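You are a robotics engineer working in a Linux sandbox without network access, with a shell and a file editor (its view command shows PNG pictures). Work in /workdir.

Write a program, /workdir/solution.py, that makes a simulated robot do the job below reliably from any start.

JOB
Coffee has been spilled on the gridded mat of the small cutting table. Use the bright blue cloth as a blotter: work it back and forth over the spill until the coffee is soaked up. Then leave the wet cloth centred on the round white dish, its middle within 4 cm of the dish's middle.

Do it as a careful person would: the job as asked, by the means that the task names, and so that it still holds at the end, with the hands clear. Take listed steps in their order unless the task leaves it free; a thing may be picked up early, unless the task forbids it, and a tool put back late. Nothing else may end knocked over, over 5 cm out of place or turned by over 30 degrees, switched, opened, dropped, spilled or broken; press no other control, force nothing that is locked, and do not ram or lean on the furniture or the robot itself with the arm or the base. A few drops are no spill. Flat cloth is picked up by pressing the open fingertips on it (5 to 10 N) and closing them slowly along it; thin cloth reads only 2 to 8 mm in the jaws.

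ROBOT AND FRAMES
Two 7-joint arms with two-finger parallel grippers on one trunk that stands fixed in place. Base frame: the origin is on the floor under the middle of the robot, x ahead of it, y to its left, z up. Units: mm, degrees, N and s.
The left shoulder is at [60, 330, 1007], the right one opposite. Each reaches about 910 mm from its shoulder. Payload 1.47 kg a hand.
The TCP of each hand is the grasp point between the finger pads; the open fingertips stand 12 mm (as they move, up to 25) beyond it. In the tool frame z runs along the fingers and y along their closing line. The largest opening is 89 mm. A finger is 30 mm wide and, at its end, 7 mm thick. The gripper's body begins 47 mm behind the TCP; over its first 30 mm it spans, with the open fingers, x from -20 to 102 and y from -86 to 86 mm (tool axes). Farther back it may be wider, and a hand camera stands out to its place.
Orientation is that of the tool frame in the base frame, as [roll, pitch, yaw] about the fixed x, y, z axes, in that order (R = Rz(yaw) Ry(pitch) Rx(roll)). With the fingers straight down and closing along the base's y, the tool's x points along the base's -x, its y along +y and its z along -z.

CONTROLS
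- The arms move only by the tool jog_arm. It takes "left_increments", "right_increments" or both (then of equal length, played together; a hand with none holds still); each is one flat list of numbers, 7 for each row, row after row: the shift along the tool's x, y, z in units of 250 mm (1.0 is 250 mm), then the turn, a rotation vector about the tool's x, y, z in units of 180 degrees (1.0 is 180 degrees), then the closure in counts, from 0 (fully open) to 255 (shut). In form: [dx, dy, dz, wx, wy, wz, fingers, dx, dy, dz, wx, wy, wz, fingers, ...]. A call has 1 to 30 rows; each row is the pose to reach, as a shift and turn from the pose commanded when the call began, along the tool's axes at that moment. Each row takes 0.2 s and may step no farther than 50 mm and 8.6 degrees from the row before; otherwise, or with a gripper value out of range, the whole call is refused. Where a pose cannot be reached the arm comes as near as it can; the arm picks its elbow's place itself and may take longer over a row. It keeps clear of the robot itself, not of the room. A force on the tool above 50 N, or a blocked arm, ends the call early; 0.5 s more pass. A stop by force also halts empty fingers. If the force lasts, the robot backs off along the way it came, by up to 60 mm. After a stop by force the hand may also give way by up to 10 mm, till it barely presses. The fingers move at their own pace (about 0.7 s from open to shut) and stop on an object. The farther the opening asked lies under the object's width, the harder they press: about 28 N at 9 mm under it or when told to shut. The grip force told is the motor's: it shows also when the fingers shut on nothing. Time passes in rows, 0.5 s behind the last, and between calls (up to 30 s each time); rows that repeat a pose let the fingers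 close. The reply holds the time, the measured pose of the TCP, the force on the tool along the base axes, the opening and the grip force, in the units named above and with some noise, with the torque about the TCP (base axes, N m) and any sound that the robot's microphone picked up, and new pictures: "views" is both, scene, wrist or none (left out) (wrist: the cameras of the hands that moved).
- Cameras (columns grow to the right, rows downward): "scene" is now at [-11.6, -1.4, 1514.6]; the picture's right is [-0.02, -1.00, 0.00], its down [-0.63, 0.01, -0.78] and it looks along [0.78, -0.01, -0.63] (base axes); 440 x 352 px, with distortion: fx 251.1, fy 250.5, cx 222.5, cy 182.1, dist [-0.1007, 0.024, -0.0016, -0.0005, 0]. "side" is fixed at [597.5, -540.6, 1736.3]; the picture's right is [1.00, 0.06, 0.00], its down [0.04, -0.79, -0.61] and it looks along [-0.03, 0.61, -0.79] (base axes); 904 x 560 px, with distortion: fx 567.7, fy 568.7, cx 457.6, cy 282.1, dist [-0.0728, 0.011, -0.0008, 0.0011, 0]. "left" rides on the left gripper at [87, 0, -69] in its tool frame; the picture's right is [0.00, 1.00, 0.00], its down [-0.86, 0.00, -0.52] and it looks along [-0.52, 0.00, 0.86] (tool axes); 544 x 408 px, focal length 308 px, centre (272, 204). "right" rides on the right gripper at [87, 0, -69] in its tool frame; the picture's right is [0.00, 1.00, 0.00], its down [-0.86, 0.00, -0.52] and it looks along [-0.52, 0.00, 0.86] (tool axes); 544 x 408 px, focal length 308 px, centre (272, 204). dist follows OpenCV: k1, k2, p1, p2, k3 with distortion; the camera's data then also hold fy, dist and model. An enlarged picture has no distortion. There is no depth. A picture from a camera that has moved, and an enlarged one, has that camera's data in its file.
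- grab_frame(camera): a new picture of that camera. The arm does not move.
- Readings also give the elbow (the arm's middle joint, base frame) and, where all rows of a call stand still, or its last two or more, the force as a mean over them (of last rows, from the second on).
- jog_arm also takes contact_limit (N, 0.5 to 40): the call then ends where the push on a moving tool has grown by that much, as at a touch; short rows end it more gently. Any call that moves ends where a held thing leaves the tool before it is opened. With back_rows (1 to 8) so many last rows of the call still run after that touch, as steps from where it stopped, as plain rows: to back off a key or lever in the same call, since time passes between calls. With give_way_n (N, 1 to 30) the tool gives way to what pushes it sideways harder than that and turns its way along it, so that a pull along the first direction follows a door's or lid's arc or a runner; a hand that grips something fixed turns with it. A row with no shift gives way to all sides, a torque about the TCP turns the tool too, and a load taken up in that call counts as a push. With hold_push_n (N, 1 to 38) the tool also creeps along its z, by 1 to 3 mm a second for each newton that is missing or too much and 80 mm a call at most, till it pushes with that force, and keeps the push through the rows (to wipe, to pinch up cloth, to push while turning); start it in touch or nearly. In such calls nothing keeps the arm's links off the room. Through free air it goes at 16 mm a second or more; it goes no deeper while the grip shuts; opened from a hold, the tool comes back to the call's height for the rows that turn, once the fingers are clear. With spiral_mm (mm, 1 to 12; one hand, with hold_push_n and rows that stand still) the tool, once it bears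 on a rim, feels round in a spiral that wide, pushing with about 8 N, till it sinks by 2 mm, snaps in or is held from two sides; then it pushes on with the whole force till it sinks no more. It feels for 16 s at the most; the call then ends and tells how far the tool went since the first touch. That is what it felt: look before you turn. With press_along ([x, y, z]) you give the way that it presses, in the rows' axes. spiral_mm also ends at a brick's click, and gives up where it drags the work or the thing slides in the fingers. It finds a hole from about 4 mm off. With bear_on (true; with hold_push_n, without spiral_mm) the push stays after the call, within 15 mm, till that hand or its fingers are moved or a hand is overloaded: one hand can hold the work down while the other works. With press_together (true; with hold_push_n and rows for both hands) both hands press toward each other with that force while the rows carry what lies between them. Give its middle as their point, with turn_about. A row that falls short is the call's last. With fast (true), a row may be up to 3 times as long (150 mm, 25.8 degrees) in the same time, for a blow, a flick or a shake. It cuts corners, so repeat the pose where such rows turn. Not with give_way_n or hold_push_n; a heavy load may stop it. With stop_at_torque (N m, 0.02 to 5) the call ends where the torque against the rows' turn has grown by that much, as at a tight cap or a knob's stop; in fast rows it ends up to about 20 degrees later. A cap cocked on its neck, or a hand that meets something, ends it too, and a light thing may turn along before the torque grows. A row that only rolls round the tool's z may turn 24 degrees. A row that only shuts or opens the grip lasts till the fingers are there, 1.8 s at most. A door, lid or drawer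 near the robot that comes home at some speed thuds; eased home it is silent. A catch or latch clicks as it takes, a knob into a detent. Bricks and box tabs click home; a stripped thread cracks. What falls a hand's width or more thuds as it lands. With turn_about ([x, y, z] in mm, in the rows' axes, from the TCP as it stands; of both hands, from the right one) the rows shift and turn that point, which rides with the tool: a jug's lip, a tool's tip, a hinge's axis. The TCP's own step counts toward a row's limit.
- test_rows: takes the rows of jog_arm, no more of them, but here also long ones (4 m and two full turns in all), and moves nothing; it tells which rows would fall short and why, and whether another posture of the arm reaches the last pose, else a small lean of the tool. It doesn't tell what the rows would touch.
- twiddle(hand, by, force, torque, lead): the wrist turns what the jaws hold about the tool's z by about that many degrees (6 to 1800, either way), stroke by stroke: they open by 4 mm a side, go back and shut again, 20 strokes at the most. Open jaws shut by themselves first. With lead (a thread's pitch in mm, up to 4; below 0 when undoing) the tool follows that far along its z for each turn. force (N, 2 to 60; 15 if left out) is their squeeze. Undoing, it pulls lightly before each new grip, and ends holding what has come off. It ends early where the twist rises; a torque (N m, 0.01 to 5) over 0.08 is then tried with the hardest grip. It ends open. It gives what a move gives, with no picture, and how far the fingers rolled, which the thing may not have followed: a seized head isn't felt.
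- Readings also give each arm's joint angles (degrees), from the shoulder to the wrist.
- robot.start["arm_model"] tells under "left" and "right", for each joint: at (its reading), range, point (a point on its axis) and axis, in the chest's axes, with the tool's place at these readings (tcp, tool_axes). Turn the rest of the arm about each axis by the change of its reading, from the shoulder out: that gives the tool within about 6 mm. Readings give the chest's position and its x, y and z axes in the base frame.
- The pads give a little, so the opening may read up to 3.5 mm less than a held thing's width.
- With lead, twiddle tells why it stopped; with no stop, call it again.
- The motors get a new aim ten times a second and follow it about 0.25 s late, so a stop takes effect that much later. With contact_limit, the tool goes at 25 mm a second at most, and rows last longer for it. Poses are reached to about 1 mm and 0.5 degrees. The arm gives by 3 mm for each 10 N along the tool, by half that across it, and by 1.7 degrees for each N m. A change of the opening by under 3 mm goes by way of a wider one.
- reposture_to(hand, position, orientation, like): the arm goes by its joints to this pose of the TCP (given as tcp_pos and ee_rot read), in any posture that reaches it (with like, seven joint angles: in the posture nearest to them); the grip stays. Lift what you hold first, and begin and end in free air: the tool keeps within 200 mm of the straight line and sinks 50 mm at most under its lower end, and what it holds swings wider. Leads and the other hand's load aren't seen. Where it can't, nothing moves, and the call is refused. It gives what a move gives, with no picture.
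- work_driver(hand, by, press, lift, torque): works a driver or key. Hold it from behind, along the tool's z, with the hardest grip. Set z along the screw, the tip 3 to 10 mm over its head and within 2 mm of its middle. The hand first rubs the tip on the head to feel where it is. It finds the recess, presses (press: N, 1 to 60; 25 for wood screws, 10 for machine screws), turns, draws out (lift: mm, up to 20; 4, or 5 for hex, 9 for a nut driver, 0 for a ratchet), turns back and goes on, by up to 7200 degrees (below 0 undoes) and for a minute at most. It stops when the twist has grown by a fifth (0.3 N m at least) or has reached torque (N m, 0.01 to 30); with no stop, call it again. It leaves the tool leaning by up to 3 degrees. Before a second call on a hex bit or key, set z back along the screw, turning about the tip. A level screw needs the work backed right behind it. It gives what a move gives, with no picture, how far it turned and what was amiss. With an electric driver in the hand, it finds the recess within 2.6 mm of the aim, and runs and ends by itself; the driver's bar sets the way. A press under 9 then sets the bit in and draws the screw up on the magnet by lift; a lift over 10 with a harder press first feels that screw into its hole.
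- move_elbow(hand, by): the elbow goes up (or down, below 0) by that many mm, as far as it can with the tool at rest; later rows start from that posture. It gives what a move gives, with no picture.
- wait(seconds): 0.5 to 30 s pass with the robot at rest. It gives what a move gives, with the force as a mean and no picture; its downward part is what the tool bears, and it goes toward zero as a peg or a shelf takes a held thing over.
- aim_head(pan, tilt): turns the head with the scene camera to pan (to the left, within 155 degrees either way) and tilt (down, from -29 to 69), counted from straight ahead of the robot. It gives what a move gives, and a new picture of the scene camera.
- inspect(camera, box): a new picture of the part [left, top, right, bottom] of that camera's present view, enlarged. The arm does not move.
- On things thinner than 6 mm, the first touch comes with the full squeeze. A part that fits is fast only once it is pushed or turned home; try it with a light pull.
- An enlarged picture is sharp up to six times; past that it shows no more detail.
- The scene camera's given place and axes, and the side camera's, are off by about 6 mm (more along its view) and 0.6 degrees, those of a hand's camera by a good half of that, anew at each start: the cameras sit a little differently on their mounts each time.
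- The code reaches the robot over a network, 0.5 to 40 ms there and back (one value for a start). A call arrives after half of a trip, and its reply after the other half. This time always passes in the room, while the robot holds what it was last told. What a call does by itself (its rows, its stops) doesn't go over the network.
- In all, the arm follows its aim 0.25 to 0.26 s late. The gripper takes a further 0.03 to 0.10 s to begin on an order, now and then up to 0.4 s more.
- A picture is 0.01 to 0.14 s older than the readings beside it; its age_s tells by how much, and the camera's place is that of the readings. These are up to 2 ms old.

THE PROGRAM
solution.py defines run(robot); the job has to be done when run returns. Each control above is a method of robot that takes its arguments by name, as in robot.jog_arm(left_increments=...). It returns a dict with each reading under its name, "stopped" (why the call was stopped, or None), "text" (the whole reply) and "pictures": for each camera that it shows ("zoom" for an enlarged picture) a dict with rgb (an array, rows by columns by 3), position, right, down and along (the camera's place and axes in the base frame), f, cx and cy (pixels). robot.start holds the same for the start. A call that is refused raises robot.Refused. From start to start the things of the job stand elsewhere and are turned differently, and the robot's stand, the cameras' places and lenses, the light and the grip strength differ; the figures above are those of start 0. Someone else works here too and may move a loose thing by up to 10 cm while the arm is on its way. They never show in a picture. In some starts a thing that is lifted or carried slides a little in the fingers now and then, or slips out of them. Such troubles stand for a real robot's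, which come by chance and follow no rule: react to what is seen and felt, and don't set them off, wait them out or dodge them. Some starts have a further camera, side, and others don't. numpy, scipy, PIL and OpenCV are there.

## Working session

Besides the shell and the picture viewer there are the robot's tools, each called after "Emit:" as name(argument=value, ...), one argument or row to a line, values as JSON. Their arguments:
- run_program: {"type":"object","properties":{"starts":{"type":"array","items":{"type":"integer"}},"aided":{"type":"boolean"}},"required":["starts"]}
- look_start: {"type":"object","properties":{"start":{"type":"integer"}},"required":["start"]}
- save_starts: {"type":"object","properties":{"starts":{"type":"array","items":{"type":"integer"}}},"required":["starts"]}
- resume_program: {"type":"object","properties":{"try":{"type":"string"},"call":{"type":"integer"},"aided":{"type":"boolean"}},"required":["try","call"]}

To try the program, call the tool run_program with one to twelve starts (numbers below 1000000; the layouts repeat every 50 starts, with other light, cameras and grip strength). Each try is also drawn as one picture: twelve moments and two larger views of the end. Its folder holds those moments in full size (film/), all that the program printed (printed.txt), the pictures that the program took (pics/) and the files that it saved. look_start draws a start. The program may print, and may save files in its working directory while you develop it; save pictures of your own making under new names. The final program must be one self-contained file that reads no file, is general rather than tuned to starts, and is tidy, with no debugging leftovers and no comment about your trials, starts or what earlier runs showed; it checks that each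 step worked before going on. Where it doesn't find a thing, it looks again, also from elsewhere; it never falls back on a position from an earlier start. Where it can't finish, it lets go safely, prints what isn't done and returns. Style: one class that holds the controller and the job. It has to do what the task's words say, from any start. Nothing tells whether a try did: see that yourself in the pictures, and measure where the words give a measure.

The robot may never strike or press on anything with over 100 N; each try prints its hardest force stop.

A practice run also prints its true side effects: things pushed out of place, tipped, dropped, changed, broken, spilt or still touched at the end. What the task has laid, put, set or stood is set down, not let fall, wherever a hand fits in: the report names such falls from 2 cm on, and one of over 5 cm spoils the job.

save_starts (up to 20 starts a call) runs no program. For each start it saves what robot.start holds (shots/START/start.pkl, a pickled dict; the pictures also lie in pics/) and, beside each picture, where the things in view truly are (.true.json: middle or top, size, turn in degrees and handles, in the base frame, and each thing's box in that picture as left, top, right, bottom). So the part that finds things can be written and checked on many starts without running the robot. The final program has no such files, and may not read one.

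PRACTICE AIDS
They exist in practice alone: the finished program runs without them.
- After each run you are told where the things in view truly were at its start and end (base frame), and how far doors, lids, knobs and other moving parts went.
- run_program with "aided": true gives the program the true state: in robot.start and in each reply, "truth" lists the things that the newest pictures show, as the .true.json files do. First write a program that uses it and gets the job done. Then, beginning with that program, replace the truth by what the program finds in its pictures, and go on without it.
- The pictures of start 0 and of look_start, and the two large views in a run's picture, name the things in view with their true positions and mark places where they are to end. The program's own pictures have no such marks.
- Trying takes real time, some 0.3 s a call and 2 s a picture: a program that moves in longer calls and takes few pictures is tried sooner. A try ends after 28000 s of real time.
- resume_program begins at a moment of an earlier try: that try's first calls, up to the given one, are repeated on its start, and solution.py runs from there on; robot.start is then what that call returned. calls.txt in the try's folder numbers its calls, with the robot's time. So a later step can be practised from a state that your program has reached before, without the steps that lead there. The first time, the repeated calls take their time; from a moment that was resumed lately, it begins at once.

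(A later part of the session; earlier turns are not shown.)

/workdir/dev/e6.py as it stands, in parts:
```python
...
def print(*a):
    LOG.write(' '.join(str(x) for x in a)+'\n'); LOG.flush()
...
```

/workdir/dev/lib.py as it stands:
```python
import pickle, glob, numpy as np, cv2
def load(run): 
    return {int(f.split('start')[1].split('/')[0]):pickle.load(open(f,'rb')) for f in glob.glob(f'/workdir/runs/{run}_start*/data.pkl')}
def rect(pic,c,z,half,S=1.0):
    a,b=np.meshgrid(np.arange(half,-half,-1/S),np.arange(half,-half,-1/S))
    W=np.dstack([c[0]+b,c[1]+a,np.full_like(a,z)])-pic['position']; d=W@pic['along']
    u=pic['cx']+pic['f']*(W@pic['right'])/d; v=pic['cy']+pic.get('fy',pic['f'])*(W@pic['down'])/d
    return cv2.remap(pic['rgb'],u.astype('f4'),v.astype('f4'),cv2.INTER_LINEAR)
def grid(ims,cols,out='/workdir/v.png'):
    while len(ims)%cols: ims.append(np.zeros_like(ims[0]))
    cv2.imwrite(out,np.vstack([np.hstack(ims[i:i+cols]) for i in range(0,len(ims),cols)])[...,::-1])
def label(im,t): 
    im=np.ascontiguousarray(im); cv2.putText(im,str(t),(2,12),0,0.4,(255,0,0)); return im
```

View /workdir/v.png

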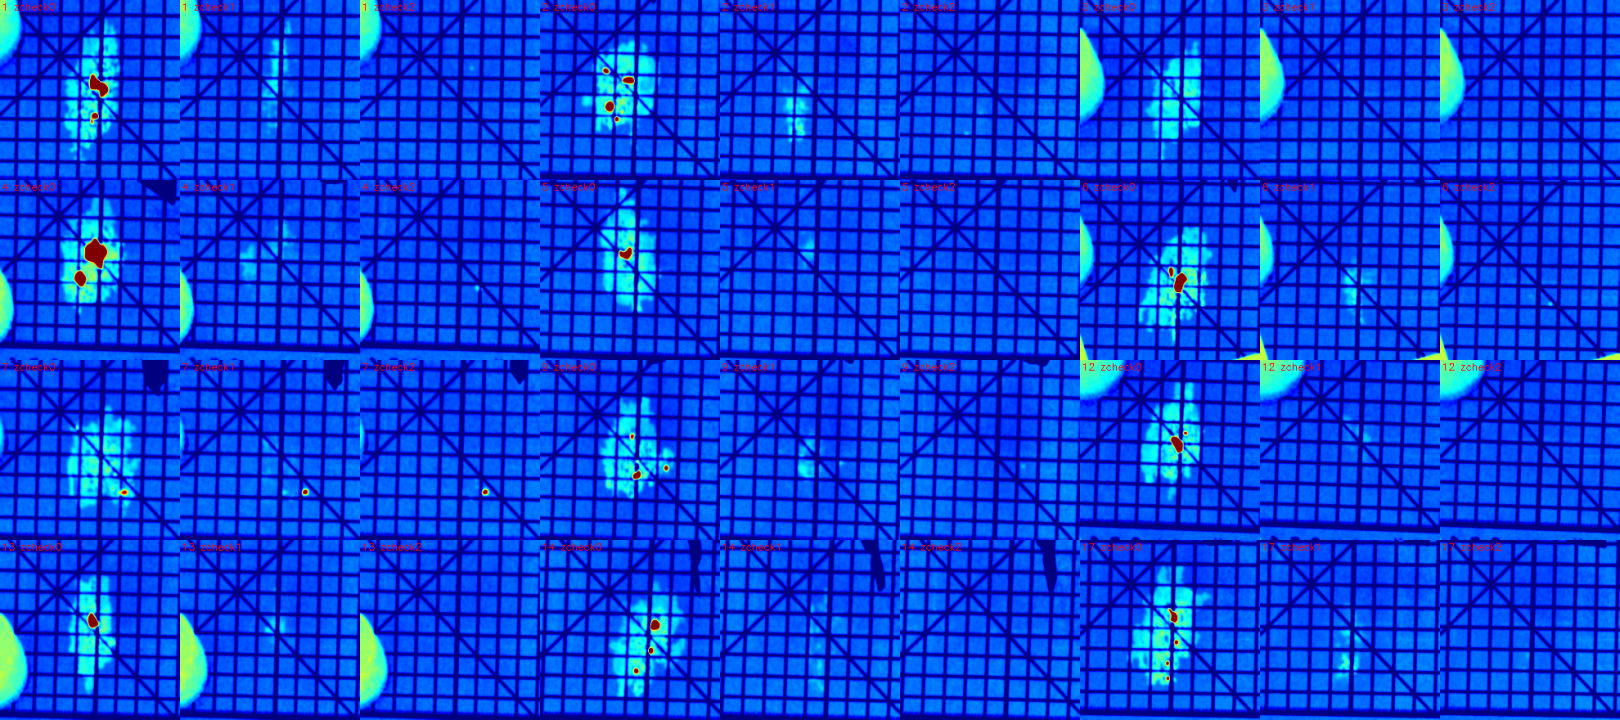

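```bash
cd /workdir && cat > dev/main.py <<'E'
"""Blot up the coffee with the blue cloth, then leave the cloth centred on the white dish.

The left hand does the work, turned so that its camera is on the side away from
the robot. Lengths are in mm, angles in degrees, places in the base frame.
"""
import cv2
import numpy as np
from scipy.signal import fftconvolve
from scipy.spatial.transform import Rotation

UP = np.array([0.0, 0.0, 1.0])


class CoffeeBlotter:
    # The hand.
    FULL_OPENING = 89.0
    NARROW_OPENING = 36.0       # fits inside the dish
    SHUT = 255
    EMPTY_WIDTH = 1.0           # shut jaws read less than this without the cloth
    TIP_OPEN, TIP_SHUT = 12.0, 25.0
    FINGER_HALF_WIDTH, FINGER_THICKNESS = 15.0, 13.0
    UNDERSIDE = ((-24, 51, -48), (-57, 18, -83), (-57, 18, -120), (-8, 86, -70))  # x, half y, z
    STRETCH_MARGIN = 14.0

    # The dish.
    DISH_RADIUS, DISH_HEIGHT = 52.0, 35.0
    DISH_MOUTH_RADII = (41.0, 42.5, 44.0)

    # The job.
    LOOKOUTS = ((600, 230, 1220, 45), (680, 150, 1200, 32), (560, 100, 1240, 40),
                (660, 300, 1200, 32), (520, 380, 1240, 45), (520, -20, 1260, 45))  # x, y, z, lean
    VIEW_HEIGHT = 280.0
    CARRY_HEIGHT = 190.0
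    PINCH_PUSH, WIPE_PUSH = 7.0, 3.0
    WIPE_RANGE = 115.0          # how far from the spill's middle coffee is looked for
    OFF_MIDDLE = 25.0           # the cloth is set down anew if it ends farther off than this
    LONG_HANG = 85.0            # a cloth whose middle hangs lower than this is held by its edge
    MAX_ROUNDS, MAX_REGRIPS, MAX_PLACINGS, MAX_SETBACKS = 9, 3, 4, 8

    def __init__(self, robot):
        self.robot = robot
        self.state = robot.start
        self.grip = 0
        self.read_arm_model()
        self.table = None           # height of the mat
        self.spill = None           # middle of the spill
        self.coffee = None          # spots that still need wiping
        self.cloth = None           # where the cloth was last known to be
        self.dish = None            # middle of the dish, on the mat
        self.head_picture = None
        self.head_shift = np.zeros(3)
        self.rounds = self.regrips = self.placings = 0
        self.cloth_on_dish = False

    # ---------------------------------------------------------------- the job

    def do_job(self):
        try:
            self.survey()
            self.work()
        except (RuntimeError, self.robot.Refused) as trouble:
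            print(f"Stopped: {trouble}")
            self.let_go()
        soaked_up = self.coffee is not None and not len(self.coffee)
        if not soaked_up:
            print("Not done: the coffee is not all soaked up.")
        if not self.cloth_on_dish:
            print("Not done: the cloth is not centred on the dish.")
        if soaked_up and self.cloth_on_dish:
            print("Done: the coffee is soaked up and the cloth lies centred on the dish.")

    def work(self):
        """Take the next step that is due, until the cloth lies on the dish."""
        setbacks = 0
        while not self.cloth_on_dish:
            try:
                self.next_step()
            except RuntimeError as trouble:
                setbacks += 1
                if setbacks > self.MAX_SETBACKS:
                    raise
                print(f"Trying again: {trouble}")
                self.rise(self.CARRY_HEIGHT)
            if self.placings >= self.MAX_PLACINGS and not self.cloth_on_dish:
                raise RuntimeError("the cloth does not stay in the middle of the dish")

    def next_step(self):
        if not self.feels_cloth():
            self.pick_up_cloth()
        self.hold_aside()
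        if self.cloth_hang() > self.LONG_HANG and self.regrips < self.MAX_REGRIPS:
            self.regrips += 1
            print("The cloth hangs by its edge: laying it down to take it by the middle.")
            self.lay_on_mat()
            return
        if self.rounds:
            self.coffee = self.coffee_left()
        if len(self.coffee) and self.rounds < self.MAX_ROUNDS:
            self.wipe()
        else:
            self.set_on_dish()
            self.check_end()

    def survey(self):
        """Find the mat's height, the spill, the cloth and the dish."""
        # The wrist has room for this turn only by way of the camera facing right.
        self.move([420, 230, 1200], self.attitude(-90, 0))
        sightings = []
        for x, y, z, lean in self.LOOKOUTS:
            picture = self.move([x, y, z], self.attitude(0, lean), look=True)
            puddle = self.puddle_mask(picture)
            if puddle is None:
                continue
            sightings.append((picture["position"], self.middle_ray(picture, puddle)))
            self.spill = self.cross_rays(sightings)
            if self.spill is not None:
                break
        else:
            raise RuntimeError("no spill is to be seen")
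        self.table = self.spill[2]
        self.coffee = self.on_plane(picture, puddle, self.table)
        self.aim_head_at_spill()
        self.cloth = self.spill.copy()
        cloth = self.cloth_in(picture)
        if cloth is not None:
            self.cloth = cloth.mean(axis=0)
        self.dish = self.dish_in(picture, self.spill, 330)
        if self.dish is None:
            self.search_dish()
        print(f"Spill at {self.spill.round()}, dish at {self.dish.round()}.")

    def aim_head_at_spill(self):
        """Point the head at the spill, and match its view to the hand camera's."""
        way = self.spill - self.robot.start["pictures"]["scene"]["position"]
        self.state = self.robot.aim_head(
            pan=float(np.degrees(np.arctan2(way[1], way[0]))),
            tilt=float(np.degrees(np.arctan2(-way[2], np.hypot(way[0], way[1])))))
        self.head_picture = self.state["pictures"]["scene"]
        picture = self.zoom(self.spill, 135)
        puddle = self.puddle_mask(picture)
        if puddle is not None:
            shift = self.spill - self.plane_middle(picture, puddle, self.table)
            if np.linalg.norm(shift) < 50:
                self.head_shift = shift

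    # -------------------------------------------------------- taking the cloth

    def pick_up_cloth(self):
        self.set_opening(self.FULL_OPENING)
        picture, cloth = self.search_cloth()
        self.note_dish(self.dish_in(picture, self.dish, 160))
        spot, turn, opening = self.plan_pinch(picture, cloth)
        touch = spot + UP * self.tip_drop(turn, self.TIP_OPEN)
        back = -turn.apply([0, 0, 1])
        self.move(touch + 90 * back + 20 * UP, turn)
        self.set_opening(opening)
        self.expect_unmoved(picture, self.move(touch + 45 * UP + 20 * back, turn, step=25, look=True))
        self.move(touch + 20 * UP, turn, step=20)
        if not self.feel_down(40, 3.0):
            raise RuntimeError("the fingers met nothing where the cloth should lie")
        felt = self.pose()[0][2] - self.tip_drop(turn, self.TIP_OPEN) - 1.0
        if felt > self.table + 20:
            raise RuntimeError("the fingers met something above the mat")
        self.expect_unmoved(picture, self.hand_picture())
        closing = np.linspace(self.grip, self.SHUT, 18)
        grips = [self.grip] * 2 + list(closing) + [self.SHUT] * 3
        self.press([self.pose()[0]] * len(grips), self.PINCH_PUSH, grips)
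        if not self.feels_cloth():
            raise RuntimeError("the fingers shut on nothing")
        if opening == self.FULL_OPENING and not self.rounds:
            self.set_table(felt)
        self.rise(self.CARRY_HEIGHT)

    def search_cloth(self):
        """Look down on the whole cloth; return that picture and the cloth's spots."""
        for place in self.search_places(self.cloth):
            for _ in range(3):
                picture = self.look_down(place)
                cloth = self.cloth_in(picture)
                if cloth is None:
                    break
                self.cloth = cloth.mean(axis=0)
                if self.apart(self.cloth, place) < 50:
                    return picture, cloth
                place = self.cloth
        raise RuntimeError("the cloth is not to be seen")

    def plan_pinch(self, picture, cloth):
        """The pinch nearest the cloth's middle that is in reach and spares the dish."""
        middle = cloth.mean(axis=0)
        half = 200
        view, seen = self.top_view(picture, middle, self.table, half)
        blue = self.cloth_colour(view) & seen
        firm = cv2.morphologyEx((blue | self.mat_colour(view)).astype(np.uint8), cv2.MORPH_CLOSE,
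                                np.ones((11, 11), np.uint8)) > 0

        def share(mask, points):
            cells = np.clip(np.round(points[:, :2] - middle[:2]).astype(int) + half, 0, 2 * half)
            return mask[cells[:, 0], cells[:, 1]].mean()

        steps = np.arange(-100.0, 101.0, 8.0) + 4.0
        options = [(np.hypot(dx, dy) + 0.25 * abs(swing) + extra, middle + [dx, dy, 0], swing, opening)
                   for dx in steps for dy in steps for swing in (0, -30, 30, -60, 60, -85, 85)
                   for opening, extra in ((self.FULL_OPENING, 0), (self.NARROW_OPENING, 25))]
        options.append((self.apart(middle, self.dish) + 10, self.dish, 0, self.NARROW_OPENING))
        for steepest in (40, 58):
            for _, spot, swing, opening in sorted(options, key=lambda option: option[0]):
                heading = self.heading_to(spot) + swing
                along, across = self.level_axes(heading)
                line = spot + np.outer(np.linspace(-0.5, 0.5, 13) * opening, across)
                swept = np.vstack([line - 12 * along, line, line + 12 * along])
                if share(blue, swept) < 0.5:
                    continue
                lean = self.least_lean(spot + 20 * UP, heading, 10, steepest)
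                if lean is None:
                    continue
                turn = self.attitude(heading, lean)
                if spot is self.dish or (share(firm, swept) > 0.95 and self.spares_dish(spot, turn, opening)):
                    return spot, turn, opening
        raise RuntimeError("the cloth lies where the hand cannot take it")

    def spares_dish(self, spot, turn, opening):
        """Whether the hand, with its fingertips on the mat at that spot, is clear of the dish."""
        span = opening / 2 + self.FINGER_THICKNESS
        edges = [(x, span, z) for x in (-16, 16) for z in (12, -10, -30)] + list(self.UNDERSIDE)
        outline = [(x, y, z) for x, half, z in edges for y in np.linspace(-half, half, 7)]
        points = spot + UP * self.tip_drop(turn, self.TIP_OPEN) + turn.apply(outline)
        low = points[points[:, 2] < self.table + self.DISH_HEIGHT + 6]
        return np.linalg.norm((low - self.dish)[:, :2], axis=1).min() > self.DISH_RADIUS + 10

    def expect_unmoved(self, before, now):
        """Raise if the cloth no longer lies where the earlier picture showed it."""
        height = self.table + 5
        old, old_seen = self.top_view(before, self.cloth, height, 220)
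        new, new_seen = self.top_view(now, self.cloth, height, 220)
        both = old_seen & new_seen & ~self.hand_colour(old) & ~self.hand_colour(new)
        was, lies = self.cloth_colour(old) & both, self.cloth_colour(new) & both
        if was.sum() < 500:
            return
        if lies.sum() < 0.4 * was.sum() or np.linalg.norm(
                np.argwhere(was).mean(axis=0) - np.argwhere(lies).mean(axis=0)) > 16:
            raise RuntimeError("the cloth has been moved")

    def feels_cloth(self):
        return self.grip == self.SHUT and self.state["left_grip_width"] > self.EMPTY_WIDTH

    def expect_cloth(self):
        """Raise if the cloth has left the fingers; it then lies about under them."""
        self.cloth = self.on_mat(self.pose()[0])
        if not self.feels_cloth():
            raise RuntimeError("the cloth has slipped out of the fingers")

    def cloth_hang(self):
        """How far the middle of the held cloth hangs under the TCP."""
        self.expect_cloth()
        tcp, turn = self.pose()
        picture = self.zoom(tcp - 80 * UP, 170)
        count, labels, stats, middles = cv2.connectedComponentsWithStats(
            self.cloth_colour(picture["rgb"]).astype(np.uint8))
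        if count < 2:
            self.set_opening(self.FULL_OPENING)
            raise RuntimeError("no cloth is to be seen in the fingers")
        ray = self.rays(picture, middles[[1 + stats[1:, cv2.CC_STAT_AREA].argmax()]])[0]
        way = tcp - picture["position"]
        return way[2] - ray[2] * (way[:2] @ way[:2]) / (ray[:2] @ way[:2])

    def lay_on_mat(self):
        """Lay the held cloth out on the spill's place, drawing it toward the robot."""
        heading = self.heading_to(self.spill)
        along, _ = self.level_axes(heading)
        far, near = (self.off_dish(self.spill + reach * along) for reach in (60, -60))
        turn = self.attitude(heading, self.least_lean(far + self.CARRY_HEIGHT * UP, heading, 15, 40) or 40)
        self.move(far + self.CARRY_HEIGHT * UP, turn)
        self.move(far + 130 * UP, turn, step=20)
        self.move(near + UP * (self.tip_drop(turn, self.TIP_SHUT) + 8), turn, step=20)
        self.release(self.FULL_OPENING / 2)
        self.cloth = self.spill.copy()

    # ----------------------------------------------------------------- wiping

    def hold_aside(self):
        """Hold the cloth over the mat beyond the spill, where the head sees both."""
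        along, across = self.level_axes(self.heading_to(self.spill))
        self.hover(self.spill + 75 * along - 45 * across + self.CARRY_HEIGHT * UP)
        self.expect_cloth()
        self.note_dish(self.dish_in(self.zoom(self.dish, 190), self.dish, 150), least_move=12)

    def coffee_left(self):
        """Spots where the mat still shows drops or a film of coffee."""
        half = int(self.WIPE_RANGE) + 15
        picture = self.zoom(self.spill, 135)
        view, seen = self.top_view(picture, self.spill, self.table, half)
        spots = self.grid(self.spill, self.table, half)
        free = seen & (np.linalg.norm(spots - self.spill, axis=2) < self.WIPE_RANGE)
        free &= ~self.grown(self.cloth_colour(view) | self.hand_colour(view), 5)
        eye = picture["position"]
        for height in np.linspace(0, self.DISH_HEIGHT, 5):
            shadow = eye + (self.dish + height * UP - eye) * (eye[2] - self.table) / (eye[2] - self.table - height)
            free &= np.linalg.norm(spots - shadow, axis=2) > self.DISH_RADIUS + 12
        if free[half - 30:half + 31, half - 30:half + 31].mean() < 0.5:
            raise RuntimeError("the spill's place is hidden from the head")
        smooth = cv2.GaussianBlur(view.astype(np.float32), (0, 0), 1.0) + 8
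        yellow = np.log((smooth[..., 0] + smooth[..., 1]) / (2 * smooth[..., 2]))
        yellow -= np.median(yellow[free])
        drops = self.large_parts(free & (yellow > 0.12), 4)
        film = self.large_parts(free & (yellow > 0.04), 40)
        print(f"After round {self.rounds}: {drops.sum()} mm2 of drops, {film.sum()} mm2 of film.")
        return spots[drops | film]

    def wipe(self):
        """Work the cloth back and forth over the coffee, lane by lane, past the dish."""
        way = self.dish - self.spill
        across, along = self.level_axes(np.degrees(np.arctan2(way[1], way[0])))
        extent = (self.coffee - self.spill) @ np.c_[along, across]
        low, high = extent.min(axis=0), extent.max(axis=0)
        middle = self.spill + np.c_[along, across] @ ((low + high) / 2)
        length, width = np.clip((high - low) / 2, [42, 15], [60, 30])
        lanes = np.linspace(-width, width, 4)[::(-1) ** self.rounds]
        stroke = np.linspace(-length, length, int(np.ceil(length / 7)) + 1)
        path = [middle + s * along + lanes[0] * across for s in stroke[stroke <= 0][::-1]]
        for lane in lanes:
            path += [middle + s * along + lane * across for s in np.r_[stroke, stroke[::-1]]]
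        path = [self.off_dish(point) for point in path]

        heading = self.heading_to(self.spill)
        start = path[0] + 150 * UP
        turn = self.attitude(heading, self.least_lean(start, heading, 15, 40) or 40)
        self.move(start, turn)
        self.expect_cloth()
        self.move(path[0] + UP * (self.tip_drop(turn, self.TIP_SHUT) + 16), turn, step=25)
        if not self.feel_down(32, 3.0):
            raise RuntimeError("the cloth did not meet the mat")
        self.rounds += 1
        for part in np.array_split(np.array(path), int(np.ceil(len(path) / 30))):
            self.expect_cloth()
            self.press(part + UP * (self.pose()[0][2] - self.table), self.WIPE_PUSH)
        self.rise(self.CARRY_HEIGHT)

    def off_dish(self, point):
        """The nearest place on the mat where the shut fingers keep clear of the dish."""
        way = point - self.dish
        return self.dish + way * max(1.0, (self.DISH_RADIUS + 38) / max(np.linalg.norm(way), 1e-6))

    # ---------------------------------------------------- putting the cloth away

    def set_on_dish(self):
        self.sight_dish()
        heading = self.heading_to(self.dish)
        above = self.dish + self.CARRY_HEIGHT * UP
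        turn = self.attitude(heading, self.least_lean(above, heading, 10, 40) or 40)
        before = self.dish_in(self.zoom(self.dish, 190), self.dish, 150)
        self.move(above, turn, step=25)
        self.expect_dish(before)
        self.expect_cloth()
        self.move(self.dish + UP * (self.DISH_HEIGHT + 50), turn, step=15)
        self.expect_dish(before)
        self.expect_cloth()
        self.feel_down(36, 2.0)
        self.expect_cloth()
        self.placings += 1
        self.release(self.NARROW_OPENING)

    def sight_dish(self):
        """Find the dish with the hand camera, from beside it over the mat."""
        for beside, ahead in ((125, 0), (150, -40), (110, 60)):
            along, across = self.level_axes(self.heading_to(self.dish))
            side = np.sign((self.spill - self.dish) @ across) or 1.0
            place = self.dish + side * beside * across + ahead * along + self.CARRY_HEIGHT * UP
            dish = self.dish_in(self.hover(place, look=True), self.dish, 160)
            self.expect_cloth()
            if dish is not None:
                self.note_dish(dish)
                return
            self.note_dish(self.dish_in(self.zoom(self.dish, 280), self.dish, 240), least_move=12)
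        self.search_dish()

    def search_dish(self):
        for place in self.search_places(self.spill if self.dish is None else self.dish):
            dish = self.dish_in(self.look_down(place), place, 280)
            if dish is not None:
                self.note_dish(dish)
                return
        raise RuntimeError("the dish is not to be seen")

    def expect_dish(self, before):
        """Raise if the head now sees the dish elsewhere than it did before."""
        now = self.dish_in(self.zoom(self.dish, 190), self.dish, 150)
        if now is not None and self.apart(now, self.dish if before is None else before) > 12:
            self.note_dish(now)
            raise RuntimeError("the dish has been moved")

    def note_dish(self, place, least_move=0):
        if place is not None and (self.dish is None or self.apart(place, self.dish) >= least_move):
            self.dish = place

    def check_end(self):
        """Look down on the dish, with the hand clear, and measure where the cloth lies."""
        self.set_opening(self.FULL_OPENING)
        picture = self.look_down(self.dish)
        self.note_dish(self.dish_in(picture, self.dish, 160))
        cloth = self.cloth_in(picture, self.DISH_HEIGHT)
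        if cloth is None:
            raise RuntimeError("the cloth is not on the dish")
        self.cloth = self.on_mat(cloth.mean(axis=0))
        off = self.apart(self.cloth, self.dish)
        print(f"The cloth's middle lies {off:.0f} mm from the dish's.")
        self.cloth_on_dish = off < self.OFF_MIDDLE

    def let_go(self):
        """Put down whatever is held and take the hand clear."""
        if self.table is None:
            return
        try:
            if self.feels_cloth():
                self.rise(self.CARRY_HEIGHT)
                self.lay_on_mat()
        except (RuntimeError, self.robot.Refused) as trouble:
            print(f"Could not lay the cloth down: {trouble}")
        try:
            self.set_opening(self.FULL_OPENING)
            self.rise(self.CARRY_HEIGHT)
        except (RuntimeError, self.robot.Refused) as trouble:
            print(f"Could not take the hand clear: {trouble}")

    # ------------------------------------------------------ places on the mat

    def set_table(self, height):
        self.table = height
        for place in (self.spill, self.cloth, self.dish, self.coffee):
            place[..., 2] = height

    def on_mat(self, point):
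        return np.array([point[0], point[1], self.table])

    def search_places(self, first):
        around = ((0, 0), (200, 0), (120, 180), (120, -220), (-60, 180), (-60, -220), (330, 0))
        return [first.copy()] + [self.spill + [dx, dy, 0] for dx, dy in around]

    @staticmethod
    def apart(one, other):
        return np.linalg.norm((one - other)[:2])

    # ------------------------------------------------------------------ the arm

    def read_arm_model(self):
        model = self.state["arm_model"]["left"]
        joints = np.array(model["point"], float)
        shoulder, elbow, wrist, flange = joints[[1, 3, 5, 6]]
        axis = np.array(model["axis"][6], float)
        self.shoulder = np.array(self.state["chest position"]) + shoulder @ np.array(self.state["chest axes"])
        self.arm_length = np.linalg.norm(elbow - shoulder) + np.linalg.norm(wrist - elbow)
        self.hand_length = abs((np.array(model["tcp"]) - wrist) @ axis)
        self.wrist_offset = np.linalg.norm(np.cross(flange - wrist, axis))

    def pose(self):
        return (np.array(self.state["left_tcp_pos"], float),
                Rotation.from_euler("xyz", self.state["left_ee_rot"], degrees=True))

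    @staticmethod
    def attitude(heading, lean):
        """Fingers down and leaning toward the heading, the camera on that side."""
        return Rotation.from_euler("xyz", [180, -lean, heading], degrees=True)

    @staticmethod
    def level_axes(heading):
        angle = np.radians(heading)
        return np.array([np.cos(angle), np.sin(angle), 0]), np.array([-np.sin(angle), np.cos(angle), 0])

    def heading_to(self, point):
        way = point - self.shoulder
        return np.degrees(np.arctan2(way[1], way[0]))

    def tip_drop(self, turn, tip):
        """How far the lowest edge of the fingertips lies under the TCP."""
        return -turn.apply([[-self.FINGER_HALF_WIDTH, 0, tip], [self.FINGER_HALF_WIDTH, 0, tip]])[:, 2].min()

    def reaches(self, point, heading, lean):
        fingers = self.level_axes(heading)[0] * np.sin(np.radians(lean)) - UP * np.cos(np.radians(lean))
        way = point - self.hand_length * fingers - self.shoulder
        lengthwise = way @ fingers
        crosswise = np.linalg.norm(way - lengthwise * fingers) - self.wrist_offset
        return np.hypot(lengthwise, crosswise) < self.arm_length - self.STRETCH_MARGIN

    def least_lean(self, point, heading, least, most):
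        return next((lean for lean in range(least, most + 1) if self.reaches(point, heading, lean)), None)

    def within_reach(self, point, heading, lean):
        """The point, drawn toward the shoulder as far as that lean needs."""
        inward = -5 * self.level_axes(self.heading_to(point))[0]
        for _ in range(100):
            if self.reaches(point, heading, lean):
                break
            point = point + inward
        return point

    def jog(self, poses, grips=None, **options):
        """Play poses, given in the base frame, as the rows of one call."""
        here, facing = self.pose()
        grips = [self.grip] * len(poses) if grips is None else grips
        rows = []
        for (point, turn), grip in zip(poses, grips):
            rows += [*facing.inv().apply(point - here) / 250, *(facing.inv() * turn).as_rotvec() / np.pi, round(grip)]
        self.state = self.robot.jog_arm(left_increments=[float(value) for value in rows], **options)
        self.grip = round(grips[-1])

    def move(self, point, turn, step=40.0, look=False):
        """Go straight to a pose, easing in and out; with look, return the hand's picture there."""
        point = np.array(point, float)
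        for _ in range(5):
            here, facing = self.pose()
            swing = (facing.inv() * turn).as_rotvec()
            needed = np.pi / 2 * max(np.linalg.norm(point - here) / step, np.degrees(np.linalg.norm(swing)) / 8)
            count = int(np.clip(np.ceil(needed), 1, 29))
            part = count / max(needed, count)
            shares = part * (1 - np.cos(np.pi * np.r_[1:count + 1, count] / count)) / 2
            self.jog([(here + s * (point - here), facing * Rotation.from_rotvec(s * swing)) for s in shares],
                     **({"views": "wrist"} if look and part == 1 else {}))
            if self.state["stopped"]:
                if self.grip == self.SHUT:
                    self.expect_cloth()
                raise RuntimeError(self.state["stopped"])
            if part == 1:
                break
        if np.linalg.norm(self.pose()[0] - point) > 15:
            raise RuntimeError("the arm fell short of its aim")
        return self.state["pictures"]["left"] if look else None

    def hover(self, point, look=False):
        heading = self.heading_to(point)
        lean = self.least_lean(point, heading, 15, 35) or 35
        return self.move(self.within_reach(point, heading, lean), self.attitude(heading, lean), look=look)

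    def rise(self, height):
        """Lift the hand to that height over the mat, drawing it in where the arm is too short."""
        here, turn = self.pose()
        if here[2] > self.table + height - 5:
            return
        _, pitch, heading = turn.as_euler("xyz", degrees=True)
        self.move(self.within_reach(self.on_mat(here) + height * UP, heading, -pitch), turn, step=25)

    def look_down(self, place):
        """A picture from above with that place a little over its middle, clear of the fingers."""
        self.rise(self.CARRY_HEIGHT)
        heading = self.heading_to(place)
        wanted = self.on_mat(place) - 100 * self.level_axes(heading)[0] + self.VIEW_HEIGHT * UP
        point = self.within_reach(wanted, heading, 30)
        lean = 30 + np.degrees(np.arctan2(self.apart(point, wanted), self.VIEW_HEIGHT + 100))
        return self.move(point, self.attitude(heading, min(lean, 55)), look=True)

    def feel_down(self, depth, force):
        """Sink by that depth at most; tell whether the hand touched something."""
        here, turn = self.pose()
        self.jog([(here - sunk * UP, turn) for sunk in np.arange(4, depth + 1, 4)], contact_limit=force)
        return bool(self.state["stopped"])

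    def press(self, points, force, grips=None):
        """Go through the points while pushing down on the mat with that force."""
        turn = self.pose()[1]
        self.jog([(point, turn) for point in points], grips, hold_push_n=force,
                 press_along=[float(value) for value in turn.inv().apply(-UP)])

    def set_opening(self, width, rows=2):
        counts = self.SHUT * (1 - width / self.FULL_OPENING)
        if round(counts) != self.grip:
            self.jog([self.pose()] * rows, list(np.linspace(self.grip, counts, rows + 1)[1:]))

    def release(self, width):
        self.set_opening(width, rows=5)
        self.rise(self.CARRY_HEIGHT)

    # ---------------------------------------------------------------- pictures

    def hand_picture(self):
        return self.robot.grab_frame(camera="left")["pictures"]["left"]

    def zoom(self, point, radius):
        """The head camera's enlarged view of that radius round a point."""
        whole = self.head_picture
        rows, columns = whole["rgb"].shape[:2]
        half = whole["f"] * radius / np.linalg.norm(point - whole["position"]) * np.array([1.0, rows / columns])
        middle = np.clip(self.project(whole, point - self.head_shift)[0], half, [columns, rows] - half)
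        box = [int(round(value)) for value in (*(middle - half), *(middle + half))]
        picture = self.robot.inspect(camera="scene", box=box)["pictures"]["zoom"]
        return {**picture, "position": picture["position"] + self.head_shift}

    @staticmethod
    def project(picture, points):
        """Pixels of points (lens distortion aside), and their depths."""
        way = points - picture["position"]
        depth = way @ picture["along"]
        flat = np.stack([way @ picture["right"], way @ picture["down"]], axis=-1)
        return picture["f"] * flat / np.maximum(depth, 1.0)[..., None] + [picture["cx"], picture["cy"]], depth

    @staticmethod
    def rays(picture, pixels):
        flat = (pixels - [picture["cx"], picture["cy"]]) / picture["f"]
        return picture["along"] + flat @ np.array([picture["right"], picture["down"]])

    def middle_ray(self, picture, mask):
        """The ray to the middle of a level patch, scaled to sink by 1."""
        rays = self.rays(picture, np.argwhere(mask)[:, ::-1])
        return np.average(rays / -rays[:, 2:], axis=0, weights=np.abs(rays[:, 2]) ** -3)

    def plane_middle(self, picture, mask, height):
        return picture["position"] + self.middle_ray(picture, mask) * (picture["position"][2] - height)

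    def on_plane(self, picture, mask, height):
        rays = self.rays(picture, np.argwhere(mask)[:, ::-1])
        return picture["position"] + rays / -rays[:, 2:] * (picture["position"][2] - height)

    @staticmethod
    def cross_rays(sightings):
        """Where the last ray meets an earlier one, or None."""
        eye, ray = sightings[-1]
        for other_eye, other_ray in sightings[:-1]:
            (depth, other_depth), *_ = np.linalg.lstsq(np.c_[ray, -other_ray], other_eye - eye, rcond=None)
            point, other_point = eye + depth * ray, other_eye + other_depth * other_ray
            if (np.linalg.norm(point - other_point) < 8 and np.linalg.norm(ray - other_ray) > 0.15
                    and 200 < depth < 700):
                return (point + other_point) / 2
        return None

    @staticmethod
    def grid(middle, height, half):
        steps = np.arange(-half, half + 1.0)
        x, y = np.meshgrid(middle[0] + steps, middle[1] + steps, indexing="ij")
        return np.dstack([x, y, np.full_like(x, height)])

    def top_view(self, picture, middle, height, half):
        """The picture laid on a level plane, 1 mm a cell (rows along x), and which cells it covers."""
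        pixels, depth = self.project(picture, self.grid(middle, height, half))
        rows, columns = picture["rgb"].shape[:2]
        seen = (depth > 1) & np.all((pixels >= 0) & (pixels <= [columns - 1, rows - 1]), axis=2)
        view = cv2.remap(np.ascontiguousarray(picture["rgb"]), pixels.astype(np.float32), None, cv2.INTER_LINEAR,
                         borderMode=cv2.BORDER_REPLICATE)
        return view, seen

    # ---------------------------------------------------------- finding things

    @staticmethod
    def grown(mask, by):
        return cv2.dilate(mask.astype(np.uint8), cv2.getStructuringElement(cv2.MORPH_ELLIPSE, (2 * by + 1,) * 2)) > 0

    @staticmethod
    def large_parts(mask, least):
        _, labels, stats, _ = cv2.connectedComponentsWithStats(mask.astype(np.uint8))
        return mask & (stats[labels, cv2.CC_STAT_AREA] >= least)

    @staticmethod
    def cloth_colour(rgb):
        """Strong blue, or teal where the cloth is wet."""
        red, green, blue = cv2.split(cv2.GaussianBlur(rgb, (0, 0), 1.0).astype(np.float32))
        top = np.maximum(green, blue)
        mask = (red < 0.47 * top) & (top - red > 16) & (green > 1.25 * red) & (blue > 0.75 * green)
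        return cv2.morphologyEx(mask.astype(np.uint8), cv2.MORPH_OPEN, np.ones((3, 3), np.uint8)) > 0

    @staticmethod
    def mat_colour(rgb):
        """Pale and not warm."""
        red, _, blue = cv2.split(rgb.astype(np.float32))
        return (rgb.min(axis=2) > 90) & (blue > 0.93 * red)

    @staticmethod
    def hand_colour(rgb):
        """The black of the fingers."""
        top = rgb.max(axis=2).astype(int)
        return (top < 75) & (top - rgb.min(axis=2) < 22)

    def puddle_mask(self, picture):
        """The largest brown patch with the mat all round it, glare included; or None."""
        rgb = picture["rgb"]
        red, green, blue = cv2.split(cv2.GaussianBlur(rgb, (0, 0), 0.8).astype(np.float32))
        brown = ((red > 1.35 * blue + 8) & (red > 1.1 * green)).astype(np.uint8)
        brown = cv2.morphologyEx(brown, cv2.MORPH_CLOSE, np.ones((7, 7), np.uint8))
        outlines, _ = cv2.findContours(brown, cv2.RETR_EXTERNAL, cv2.CHAIN_APPROX_SIMPLE)
        mat = self.mat_colour(rgb)
        for outline in sorted(outlines, key=cv2.contourArea, reverse=True):
            hull = cv2.convexHull(outline)
            left, top, width, height = cv2.boundingRect(hull)
            inside = left > 2 and top > 2 and left + width < rgb.shape[1] - 2 and top + height < rgb.shape[0] - 2
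            if not inside or cv2.contourArea(hull) < 150:
                continue
            patch = cv2.fillConvexPoly(np.zeros_like(brown), hull, 1) > 0
            if mat[self.grown(patch, 9) & ~self.grown(patch, 3)].mean() > 0.8:
                return patch
        return None

    def cloth_in(self, picture, raised=5.0):
        """Spots that the cloth covers, taken to lie that high over the mat; or None."""
        half = 450
        view, seen = self.top_view(picture, self.spill, self.table + raised, half)
        blue = self.cloth_colour(view) & seen
        count, labels, stats, _ = cv2.connectedComponentsWithStats(self.grown(blue, 4).astype(np.uint8))
        if count < 2:
            return None
        blue &= labels == 1 + stats[1:, cv2.CC_STAT_AREA].argmax()
        return self.grid(self.spill, self.table, half)[blue] if blue.sum() > 1200 else None

    def dish_in(self, picture, near, half):
        """The dish's middle on the mat, or None: its mouth is a circle, dark within and bright without."""
        half += 50
        view, seen = self.top_view(picture, near, self.table + self.DISH_HEIGHT, half)
        shown = ~self.grown(~seen | self.cloth_colour(view) | self.hand_colour(view), 4)
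        light = cv2.GaussianBlur(np.log(view.mean(axis=2, dtype=np.float32) + 10), (0, 0), 1.2)
        slope_x, slope_y = np.gradient(light)
        weight = shown / (np.hypot(slope_x, slope_y) + 0.008)
        x, y = np.mgrid[-48:49, -48:49]
        distance = np.hypot(x, y) + 1e-9
        best = np.zeros(light.shape)
        for radius in self.DISH_MOUTH_RADII:
            ring = np.exp(-0.5 * (distance - radius) ** 2)
            ring /= ring.sum()
            outward = -(fftconvolve(slope_x * weight, ring * x / distance, "same")
                        + fftconvolve(slope_y * weight, ring * y / distance, "same"))
            best = np.maximum(best, outward / np.maximum(fftconvolve(shown.astype(float), ring, "same"), 0.5))
        row, column = np.unravel_index(best.argmax(), best.shape)
        self.dish_score = best.max()
        if best.max() < 0.45:
            return None
        return np.array([near[0] + row - half, near[1] + column - half, self.table])


def run(robot):
    CoffeeBlotter(robot).do_job()
E
cat > dev/t1.py <<'E'
import sys; sys.path.insert(0,'/workdir/dev')
from lib import *
import main, time
class R: start=pickle.load(open('/workdir/shots/0/start.pkl','rb'))
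D=load('008')
for k in sorted(D):
    j=main.CoffeeBlotter(R); j.table=902.
    c=np.array(D[k][1]['truth']['blue batik piece']['centre']); s=c+[-226,-58,-1]; j.spill=s
    d=np.array(D[k][1]['truth']['pin dish']['centre']); d[2]=902
    E={e['tag']:e for e in D[k]}
    S=[]
    for t in('lookout','survey'):
        m=j.puddle_mask(E[t]['pic'])
        if m is not None: S.append((E[t]['pic']['position'],j.middle_ray(E[t]['pic'],m)))
    p=j.cross_rays(S) if S else None
    o=f'{k} spill {None if p is None else (p-s).round()} cloth {(j.cloth_in(E["survey"]["pic"]).mean(0)-c).round()[:2]} fin {(j.cloth_in(E["final"]["pic"],35).mean(0)-E["final"]["truth"]["blue batik piece"]["centre"]).round()[:2]} dish:'
    for t in ('lookout','survey','zoom0','beside','zbeside','overdish','zover','low','final','zfinal'):
        q=j.dish_in(E[t]['pic'],d,200)
        o+=f' {t[:4]} {j.dish_score:.2f}'+('' if q is None else f'/{j.apart(q,d):.0f}')
    print(o)
E
python3 dev/t1.py
```

```text
1 spill [ 1. -3.  1.] cloth [-1.  1.] fin [-2.  0.] dish: look 0.70/1 surv 0.73/0 zoom 0.68/10 besi 0.79/0 zbes 0.66/10 over 0.56/1 zove 0.82/10 low 0.60/1 fina 0.51/0 zfin 0.49/71
2 spill [ 3. -2. -1.] cloth [-1.  1.] fin [1. 1.] dish: look 0.71/1 surv 0.76/1 zoom 0.61/6 besi 0.76/3 zbes 0.62/6 over 0.43 zove 0.83/5 low 0.64/2 fina 0.52/2 zfin 0.47/64
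3 spill [-2. -4. -0.] cloth [-1. -1.] fin [-2.  2.] dish: look 0.71/3 surv 0.74/2 zoom 0.62/13 besi 0.81/3 zbes 0.58/13 over 0.74/2 zove 0.63/12 low 0.44 fina 0.63/1 zfin 0.48/71
4 spill [ 2. -2.  1.] cloth [0. 0.] fin [-1.  0.] dish: look 0.86/2 surv 0.82/2 zoom 0.68/12 besi 0.82/1 zbes 0.61/12 over 0.58/2 zove 0.85/12 low 0.55/21 fina 0.62/1 zfin 0.51/41
5 spill [ 7. -5.  1.] cloth [ 4. -3.] fin [-1. -2.] dish: look 0.68/7 surv 0.73/8 zoom 0.70/7 besi 0.82/7 zbes 0.62/7 over 0.48/290 zove 0.84/5 low 0.56/4 fina 0.65/6 zfin 0.60/57
6 spill [-0. -4. -0.] cloth [1. 1.] fin [2. 2.] dish: look 0.83/1 surv 0.72/2 zoom 0.71/19 besi 0.83/2 zbes 0.61/19 over 0.40 zove 0.79/20 low 0.46/19 fina 0.58/1 zfin 0.50/68
7 spill [-0. -3. -4.] cloth [-3.  0.] fin [ 1. -2.] dish: look 0.74/0 surv 0.69/0 zoom 0.66/2 besi 0.80/2 zbes 0.62/2 over 0.59/2 zove 0.74/2 low 0.55/2 fina 0.81/1 zfin 0.56/8
9 spill [-0. -2. -2.] cloth [-5.  1.] fin [6. 2.] dish: look 0.57/2 surv 0.74/4 zoom 0.66/4 besi 0.78/4 zbes 0.63/5 over 0.76/1 zove 0.72/5 low 0.68/4 fina 0.80/2 zfin 0.47/69
12 spill [ 1. -5. -1.] cloth [ 2. -1.] fin [-1. -5.] dish: look 0.75/1 surv 0.77/1 zoom 0.69/13 besi 0.79/1 zbes 0.71/13 over 0.60/1 zove 0.83/13 low 0.43 fina 0.38 zfin 0.50/55
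13 spill [ 8. -0. -2.] cloth [3. 2.] fin [-0.  2.] dish: look 0.74/9 surv 0.78/10 zoom 0.62/2 besi 0.79/5 zbes 0.57/3 over 0.66/7 zove 0.71/3 low 0.61/7 fina 0.56/6 zfin 0.62/65
14 spill [-1. -3. -2.] cloth [-4. -1.] fin [-7. -3.] dish: look 0.79/1 surv 0.73/1 zoom 0.61/12 besi 0.79/3 zbes 0.59/12 over 0.83/1 zove 0.59/77 low 0.56/3 fina 0.54/2 zfin 0.63/77
17 spill [0. 2. 1.] cloth [-0.  5.] fin [-4.  4.] dish: look 0.73/5 surv 0.79/5 zoom 0.58/9 besi 0.82/7 zbes 0.58/9 over 0.54/5 zove 0.64/10 low 0.51/8 fina 0.61/5 zfin 0.60/51
```

```bash
cd /workdir && python3 - <<'E'
s=open('dev/main.py').read()
s=s.replace("def dish_in(self, picture, near, half):","def dish_in(self, picture, near, half, least_shown=0.9):")
s=s.replace('"same"), 0.5))','"same"), least_shown))')
open('dev/main.py','w').write(s)
E
cat > dev/t2.py <<'E'
import sys; sys.path.insert(0,'/workdir/dev')
from lib import *
import main, time
class R: start=pickle.load(open('/workdir/shots/0/start.pkl','rb'))
D=load('008')
res={}
for k in sorted(D):
    j=main.CoffeeBlotter(R); j.table=902.
    d=np.array(D[k][1]['truth']['pin dish']['centre']); d[2]=902
    E={e['tag']:e for e in D[k]}
    for t in ('lookout','survey','zoom0','beside','zbeside','overdish','zover','low','final','zfinal','hover','lifted','check0'):
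        q=j.dish_in(E[t]['pic'],d,200); sc=j.dish_score
        res.setdefault(t,[]).append(f'{sc:.2f}'+('' if q is None else f'/{j.apart(q,d):.0f}'))
    q=j.dish_in(E['final']['pic'],d,60,0.45)
    res.setdefault('finalpart',[]).append(f'{j.dish_score:.2f}'+('' if q is None else f'/{j.apart(q,d):.0f}'))
    for t in ('lookout','survey','final'):
        q=j.dish_in(E[t]['pic'],d+[0,-330,0],200)
        res.setdefault('none'+t,[]).append(f'{j.dish_score:.2f}')
    # hang
    e=E['zover']; pic=e['pic']; tcp=e['pose'][0]
    j.expect_cloth=lambda:None; j.pose=lambda:(tcp,None); j.zoom=lambda a,b:pic
    res.setdefault('hang',[]).append(f"{j.cloth_hang():.0f}/{tcp[2]-e['truth']['blue batik piece']['centre'][2]:.0f}")
for t,v in res.items(): print(t.ljust(12),' '.join(x.ljust(8) for x in v))
E
python3 dev/t2.py
```

```text
lookout      0.70/1   0.71/1   0.71/3   0.86/2   0.64/8   0.83/1   0.74/0   0.57/2   0.75/1   0.73/9   0.64/1   0.73/5  
survey       0.73/0   0.76/1   0.71/3   0.82/2   0.73/8   0.72/2   0.69/0   0.74/4   0.71/1   0.78/10  0.50/1   0.76/5  
zoom0        0.68/10  0.61/6   0.62/13  0.68/12  0.70/7   0.71/19  0.66/2   0.66/4   0.66/13  0.62/2   0.61/12  0.58/9  
beside       0.79/0   0.76/3   0.81/3   0.82/1   0.82/7   0.83/2   0.80/2   0.78/4   0.79/1   0.79/5   0.79/3   0.82/7  
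zbeside      0.66/10  0.62/6   0.58/13  0.61/12  0.61/7   0.57/19  0.62/2   0.63/5   0.71/13  0.57/3   0.59/12  0.58/9  
overdish     0.31     0.25     0.41     0.32     0.27     0.27     0.33     0.42     0.34     0.37     0.50/4   0.30    
zover        0.60/10  0.77/5   0.42     0.53/13  0.62/7   0.62/18  0.41     0.67/5   0.58/14  0.57/2   0.40     0.44    
low          0.33     0.36     0.25     0.31     0.31     0.26     0.30     0.38     0.25     0.34     0.31     0.28    
final        0.39     0.34     0.37     0.35     0.36     0.35     0.45     0.44     0.34     0.32     0.33     0.34    
zfinal       0.34     0.34     0.31     0.39     0.41     0.29     0.31     0.36     0.34     0.39     0.42     0.36    
hover        0.17     0.18     0.16     0.12     0.22     0.22     0.16     0.16     0.19     0.18     0.14     0.16    
lifted       0.22     0.23     0.20     0.17     0.29     0.29     0.21     0.26     0.23     0.20     0.18     0.17    
check0       0.26     0.29     0.41     0.31     0.35     0.35     0.29     0.33     0.36     0.30     0.29     0.30    
finalpart    0.57/0   0.58/2   0.70/1   0.69/1   0.72/6   0.65/1   0.86/1   0.87/2   0.43     0.63/6   0.60/2   0.68/5  
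nonelookout  0.28     0.28     0.32     0.37     0.31     0.29     0.31     0.30     0.30     0.25     0.32     0.28    
nonesurvey   0.29     0.27     0.28     0.31     0.28     0.29     0.28     0.32     0.25     0.27     0.32     0.27    
nonefinal    0.24     0.18     0.21     0.25     0.17     0.18     0.19     0.17     0.23     0.25     0.21     0.18    
hang         59/44    55/50    74/48    48/53    47/41    62/40    72/69    60/55    52/50    56/43    95/64    64/56   
```

```bash
cd /workdir && python3 - <<'E'
s=open('dev/main.py').read()
s=s.replace("if best.max() < 0.45:","if best.max() < 0.49:")
s=s.replace("""        self.note_dish(self.dish_in(picture, self.dish, 160))
        cloth = self.cloth_in(picture, self.DISH_HEIGHT)
""","""        self.note_dish(self.covered_dish_in(picture))
        cloth = self.cloth_in(picture, self.DISH_HEIGHT)
""")
s=s.replace("""        self.note_dish(self.dish_in(picture, self.dish, 160))
        spot, turn""","""        self.note_dish(self.covered_dish_in(picture))
        spot, turn""")
s=s.replace('''    def dish_in(self''','''    def covered_dish_in(self, picture):
        """Like dish_in, but near its known place the dish may be half hidden by the cloth."""
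        dish = self.dish_in(picture, self.dish, 160)
        return self.dish_in(picture, self.dish, 40, least_shown=0.45) if dish is None else dish

    def dish_in(self''')
open('dev/main.py','w').write(s)
E
cat > dev/logger.py <<'E'


import builtins, sys, time, pickle
_LOG = open('log.txt', 'w')
def print(*a):
    _LOG.write('>>> ' + ' '.join(map(str, a)) + '\n'); _LOG.flush()
    if not str(a[0]).startswith(('Spill at',)): builtins.print(*a)
class Spy:
    def __init__(s, r): s.r = r; s.Refused = r.Refused; s.start = r.start; s.n = 0; s.hook = None; s.data = []; s.tr = {}
    def __getattr__(s, name):
        f = getattr(s.r, name)
        def call(**kw):
            st = []; fr = sys._getframe(1)
            while fr and fr.f_code.co_name not in ('next_step', 'do_job', 'run'):
                st.append(fr.f_code.co_name); fr = fr.f_back
            tag = '<'.join(x for x in st if x != 'jog')
            if s.hook: s.hook(name, kw, tag)
            r = f(**kw); s.n += 1
            for t in r.get('truth', []) or []: s.tr[t['name']] = t
            T = ' '.join(f"{t['name'][:4]}={[int(x) for x in t['centre']]}" for t in r.get('truth', []) or [] if t['name'][:3] in ('blu', 'pin'))
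            if 'left_tcp_pos' in r:
                _LOG.write(f"{s.n} [{r['clock']:.0f}] {tag} p={[round(x) for x in r['left_tcp_pos']]} lean={-r['left_ee_rot'][1]:.0f} Fz={r['left_wrist_force'][2]} w={r['left_grip_width']} gf={r['left_grip_force']} {T} {('STOP '+r['stopped'][:90]) if r['stopped'] else ''} {r.get('sound','') or r.get('sounds','')}\n")
            else: _LOG.write(f"{s.n} {name} {tag} {T}\n")
            _LOG.flush()
            for c, p in (r.get('pictures') or {}).items(): s.data.append(dict(n=s.n, tag=tag, cam=c, pic=p, truth=dict(s.tr)))
            return r
        return call
def run(robot):
    spy = Spy(robot); job = Job(spy) if 'Job' in globals() else CoffeeBlotter(spy)
    try: job.do_job()
    finally: pickle.dump(spy.data, open('data.pkl', 'wb'))
E
cat dev/main.py dev/logger.py > solution.py
```

```text
(no output)
```

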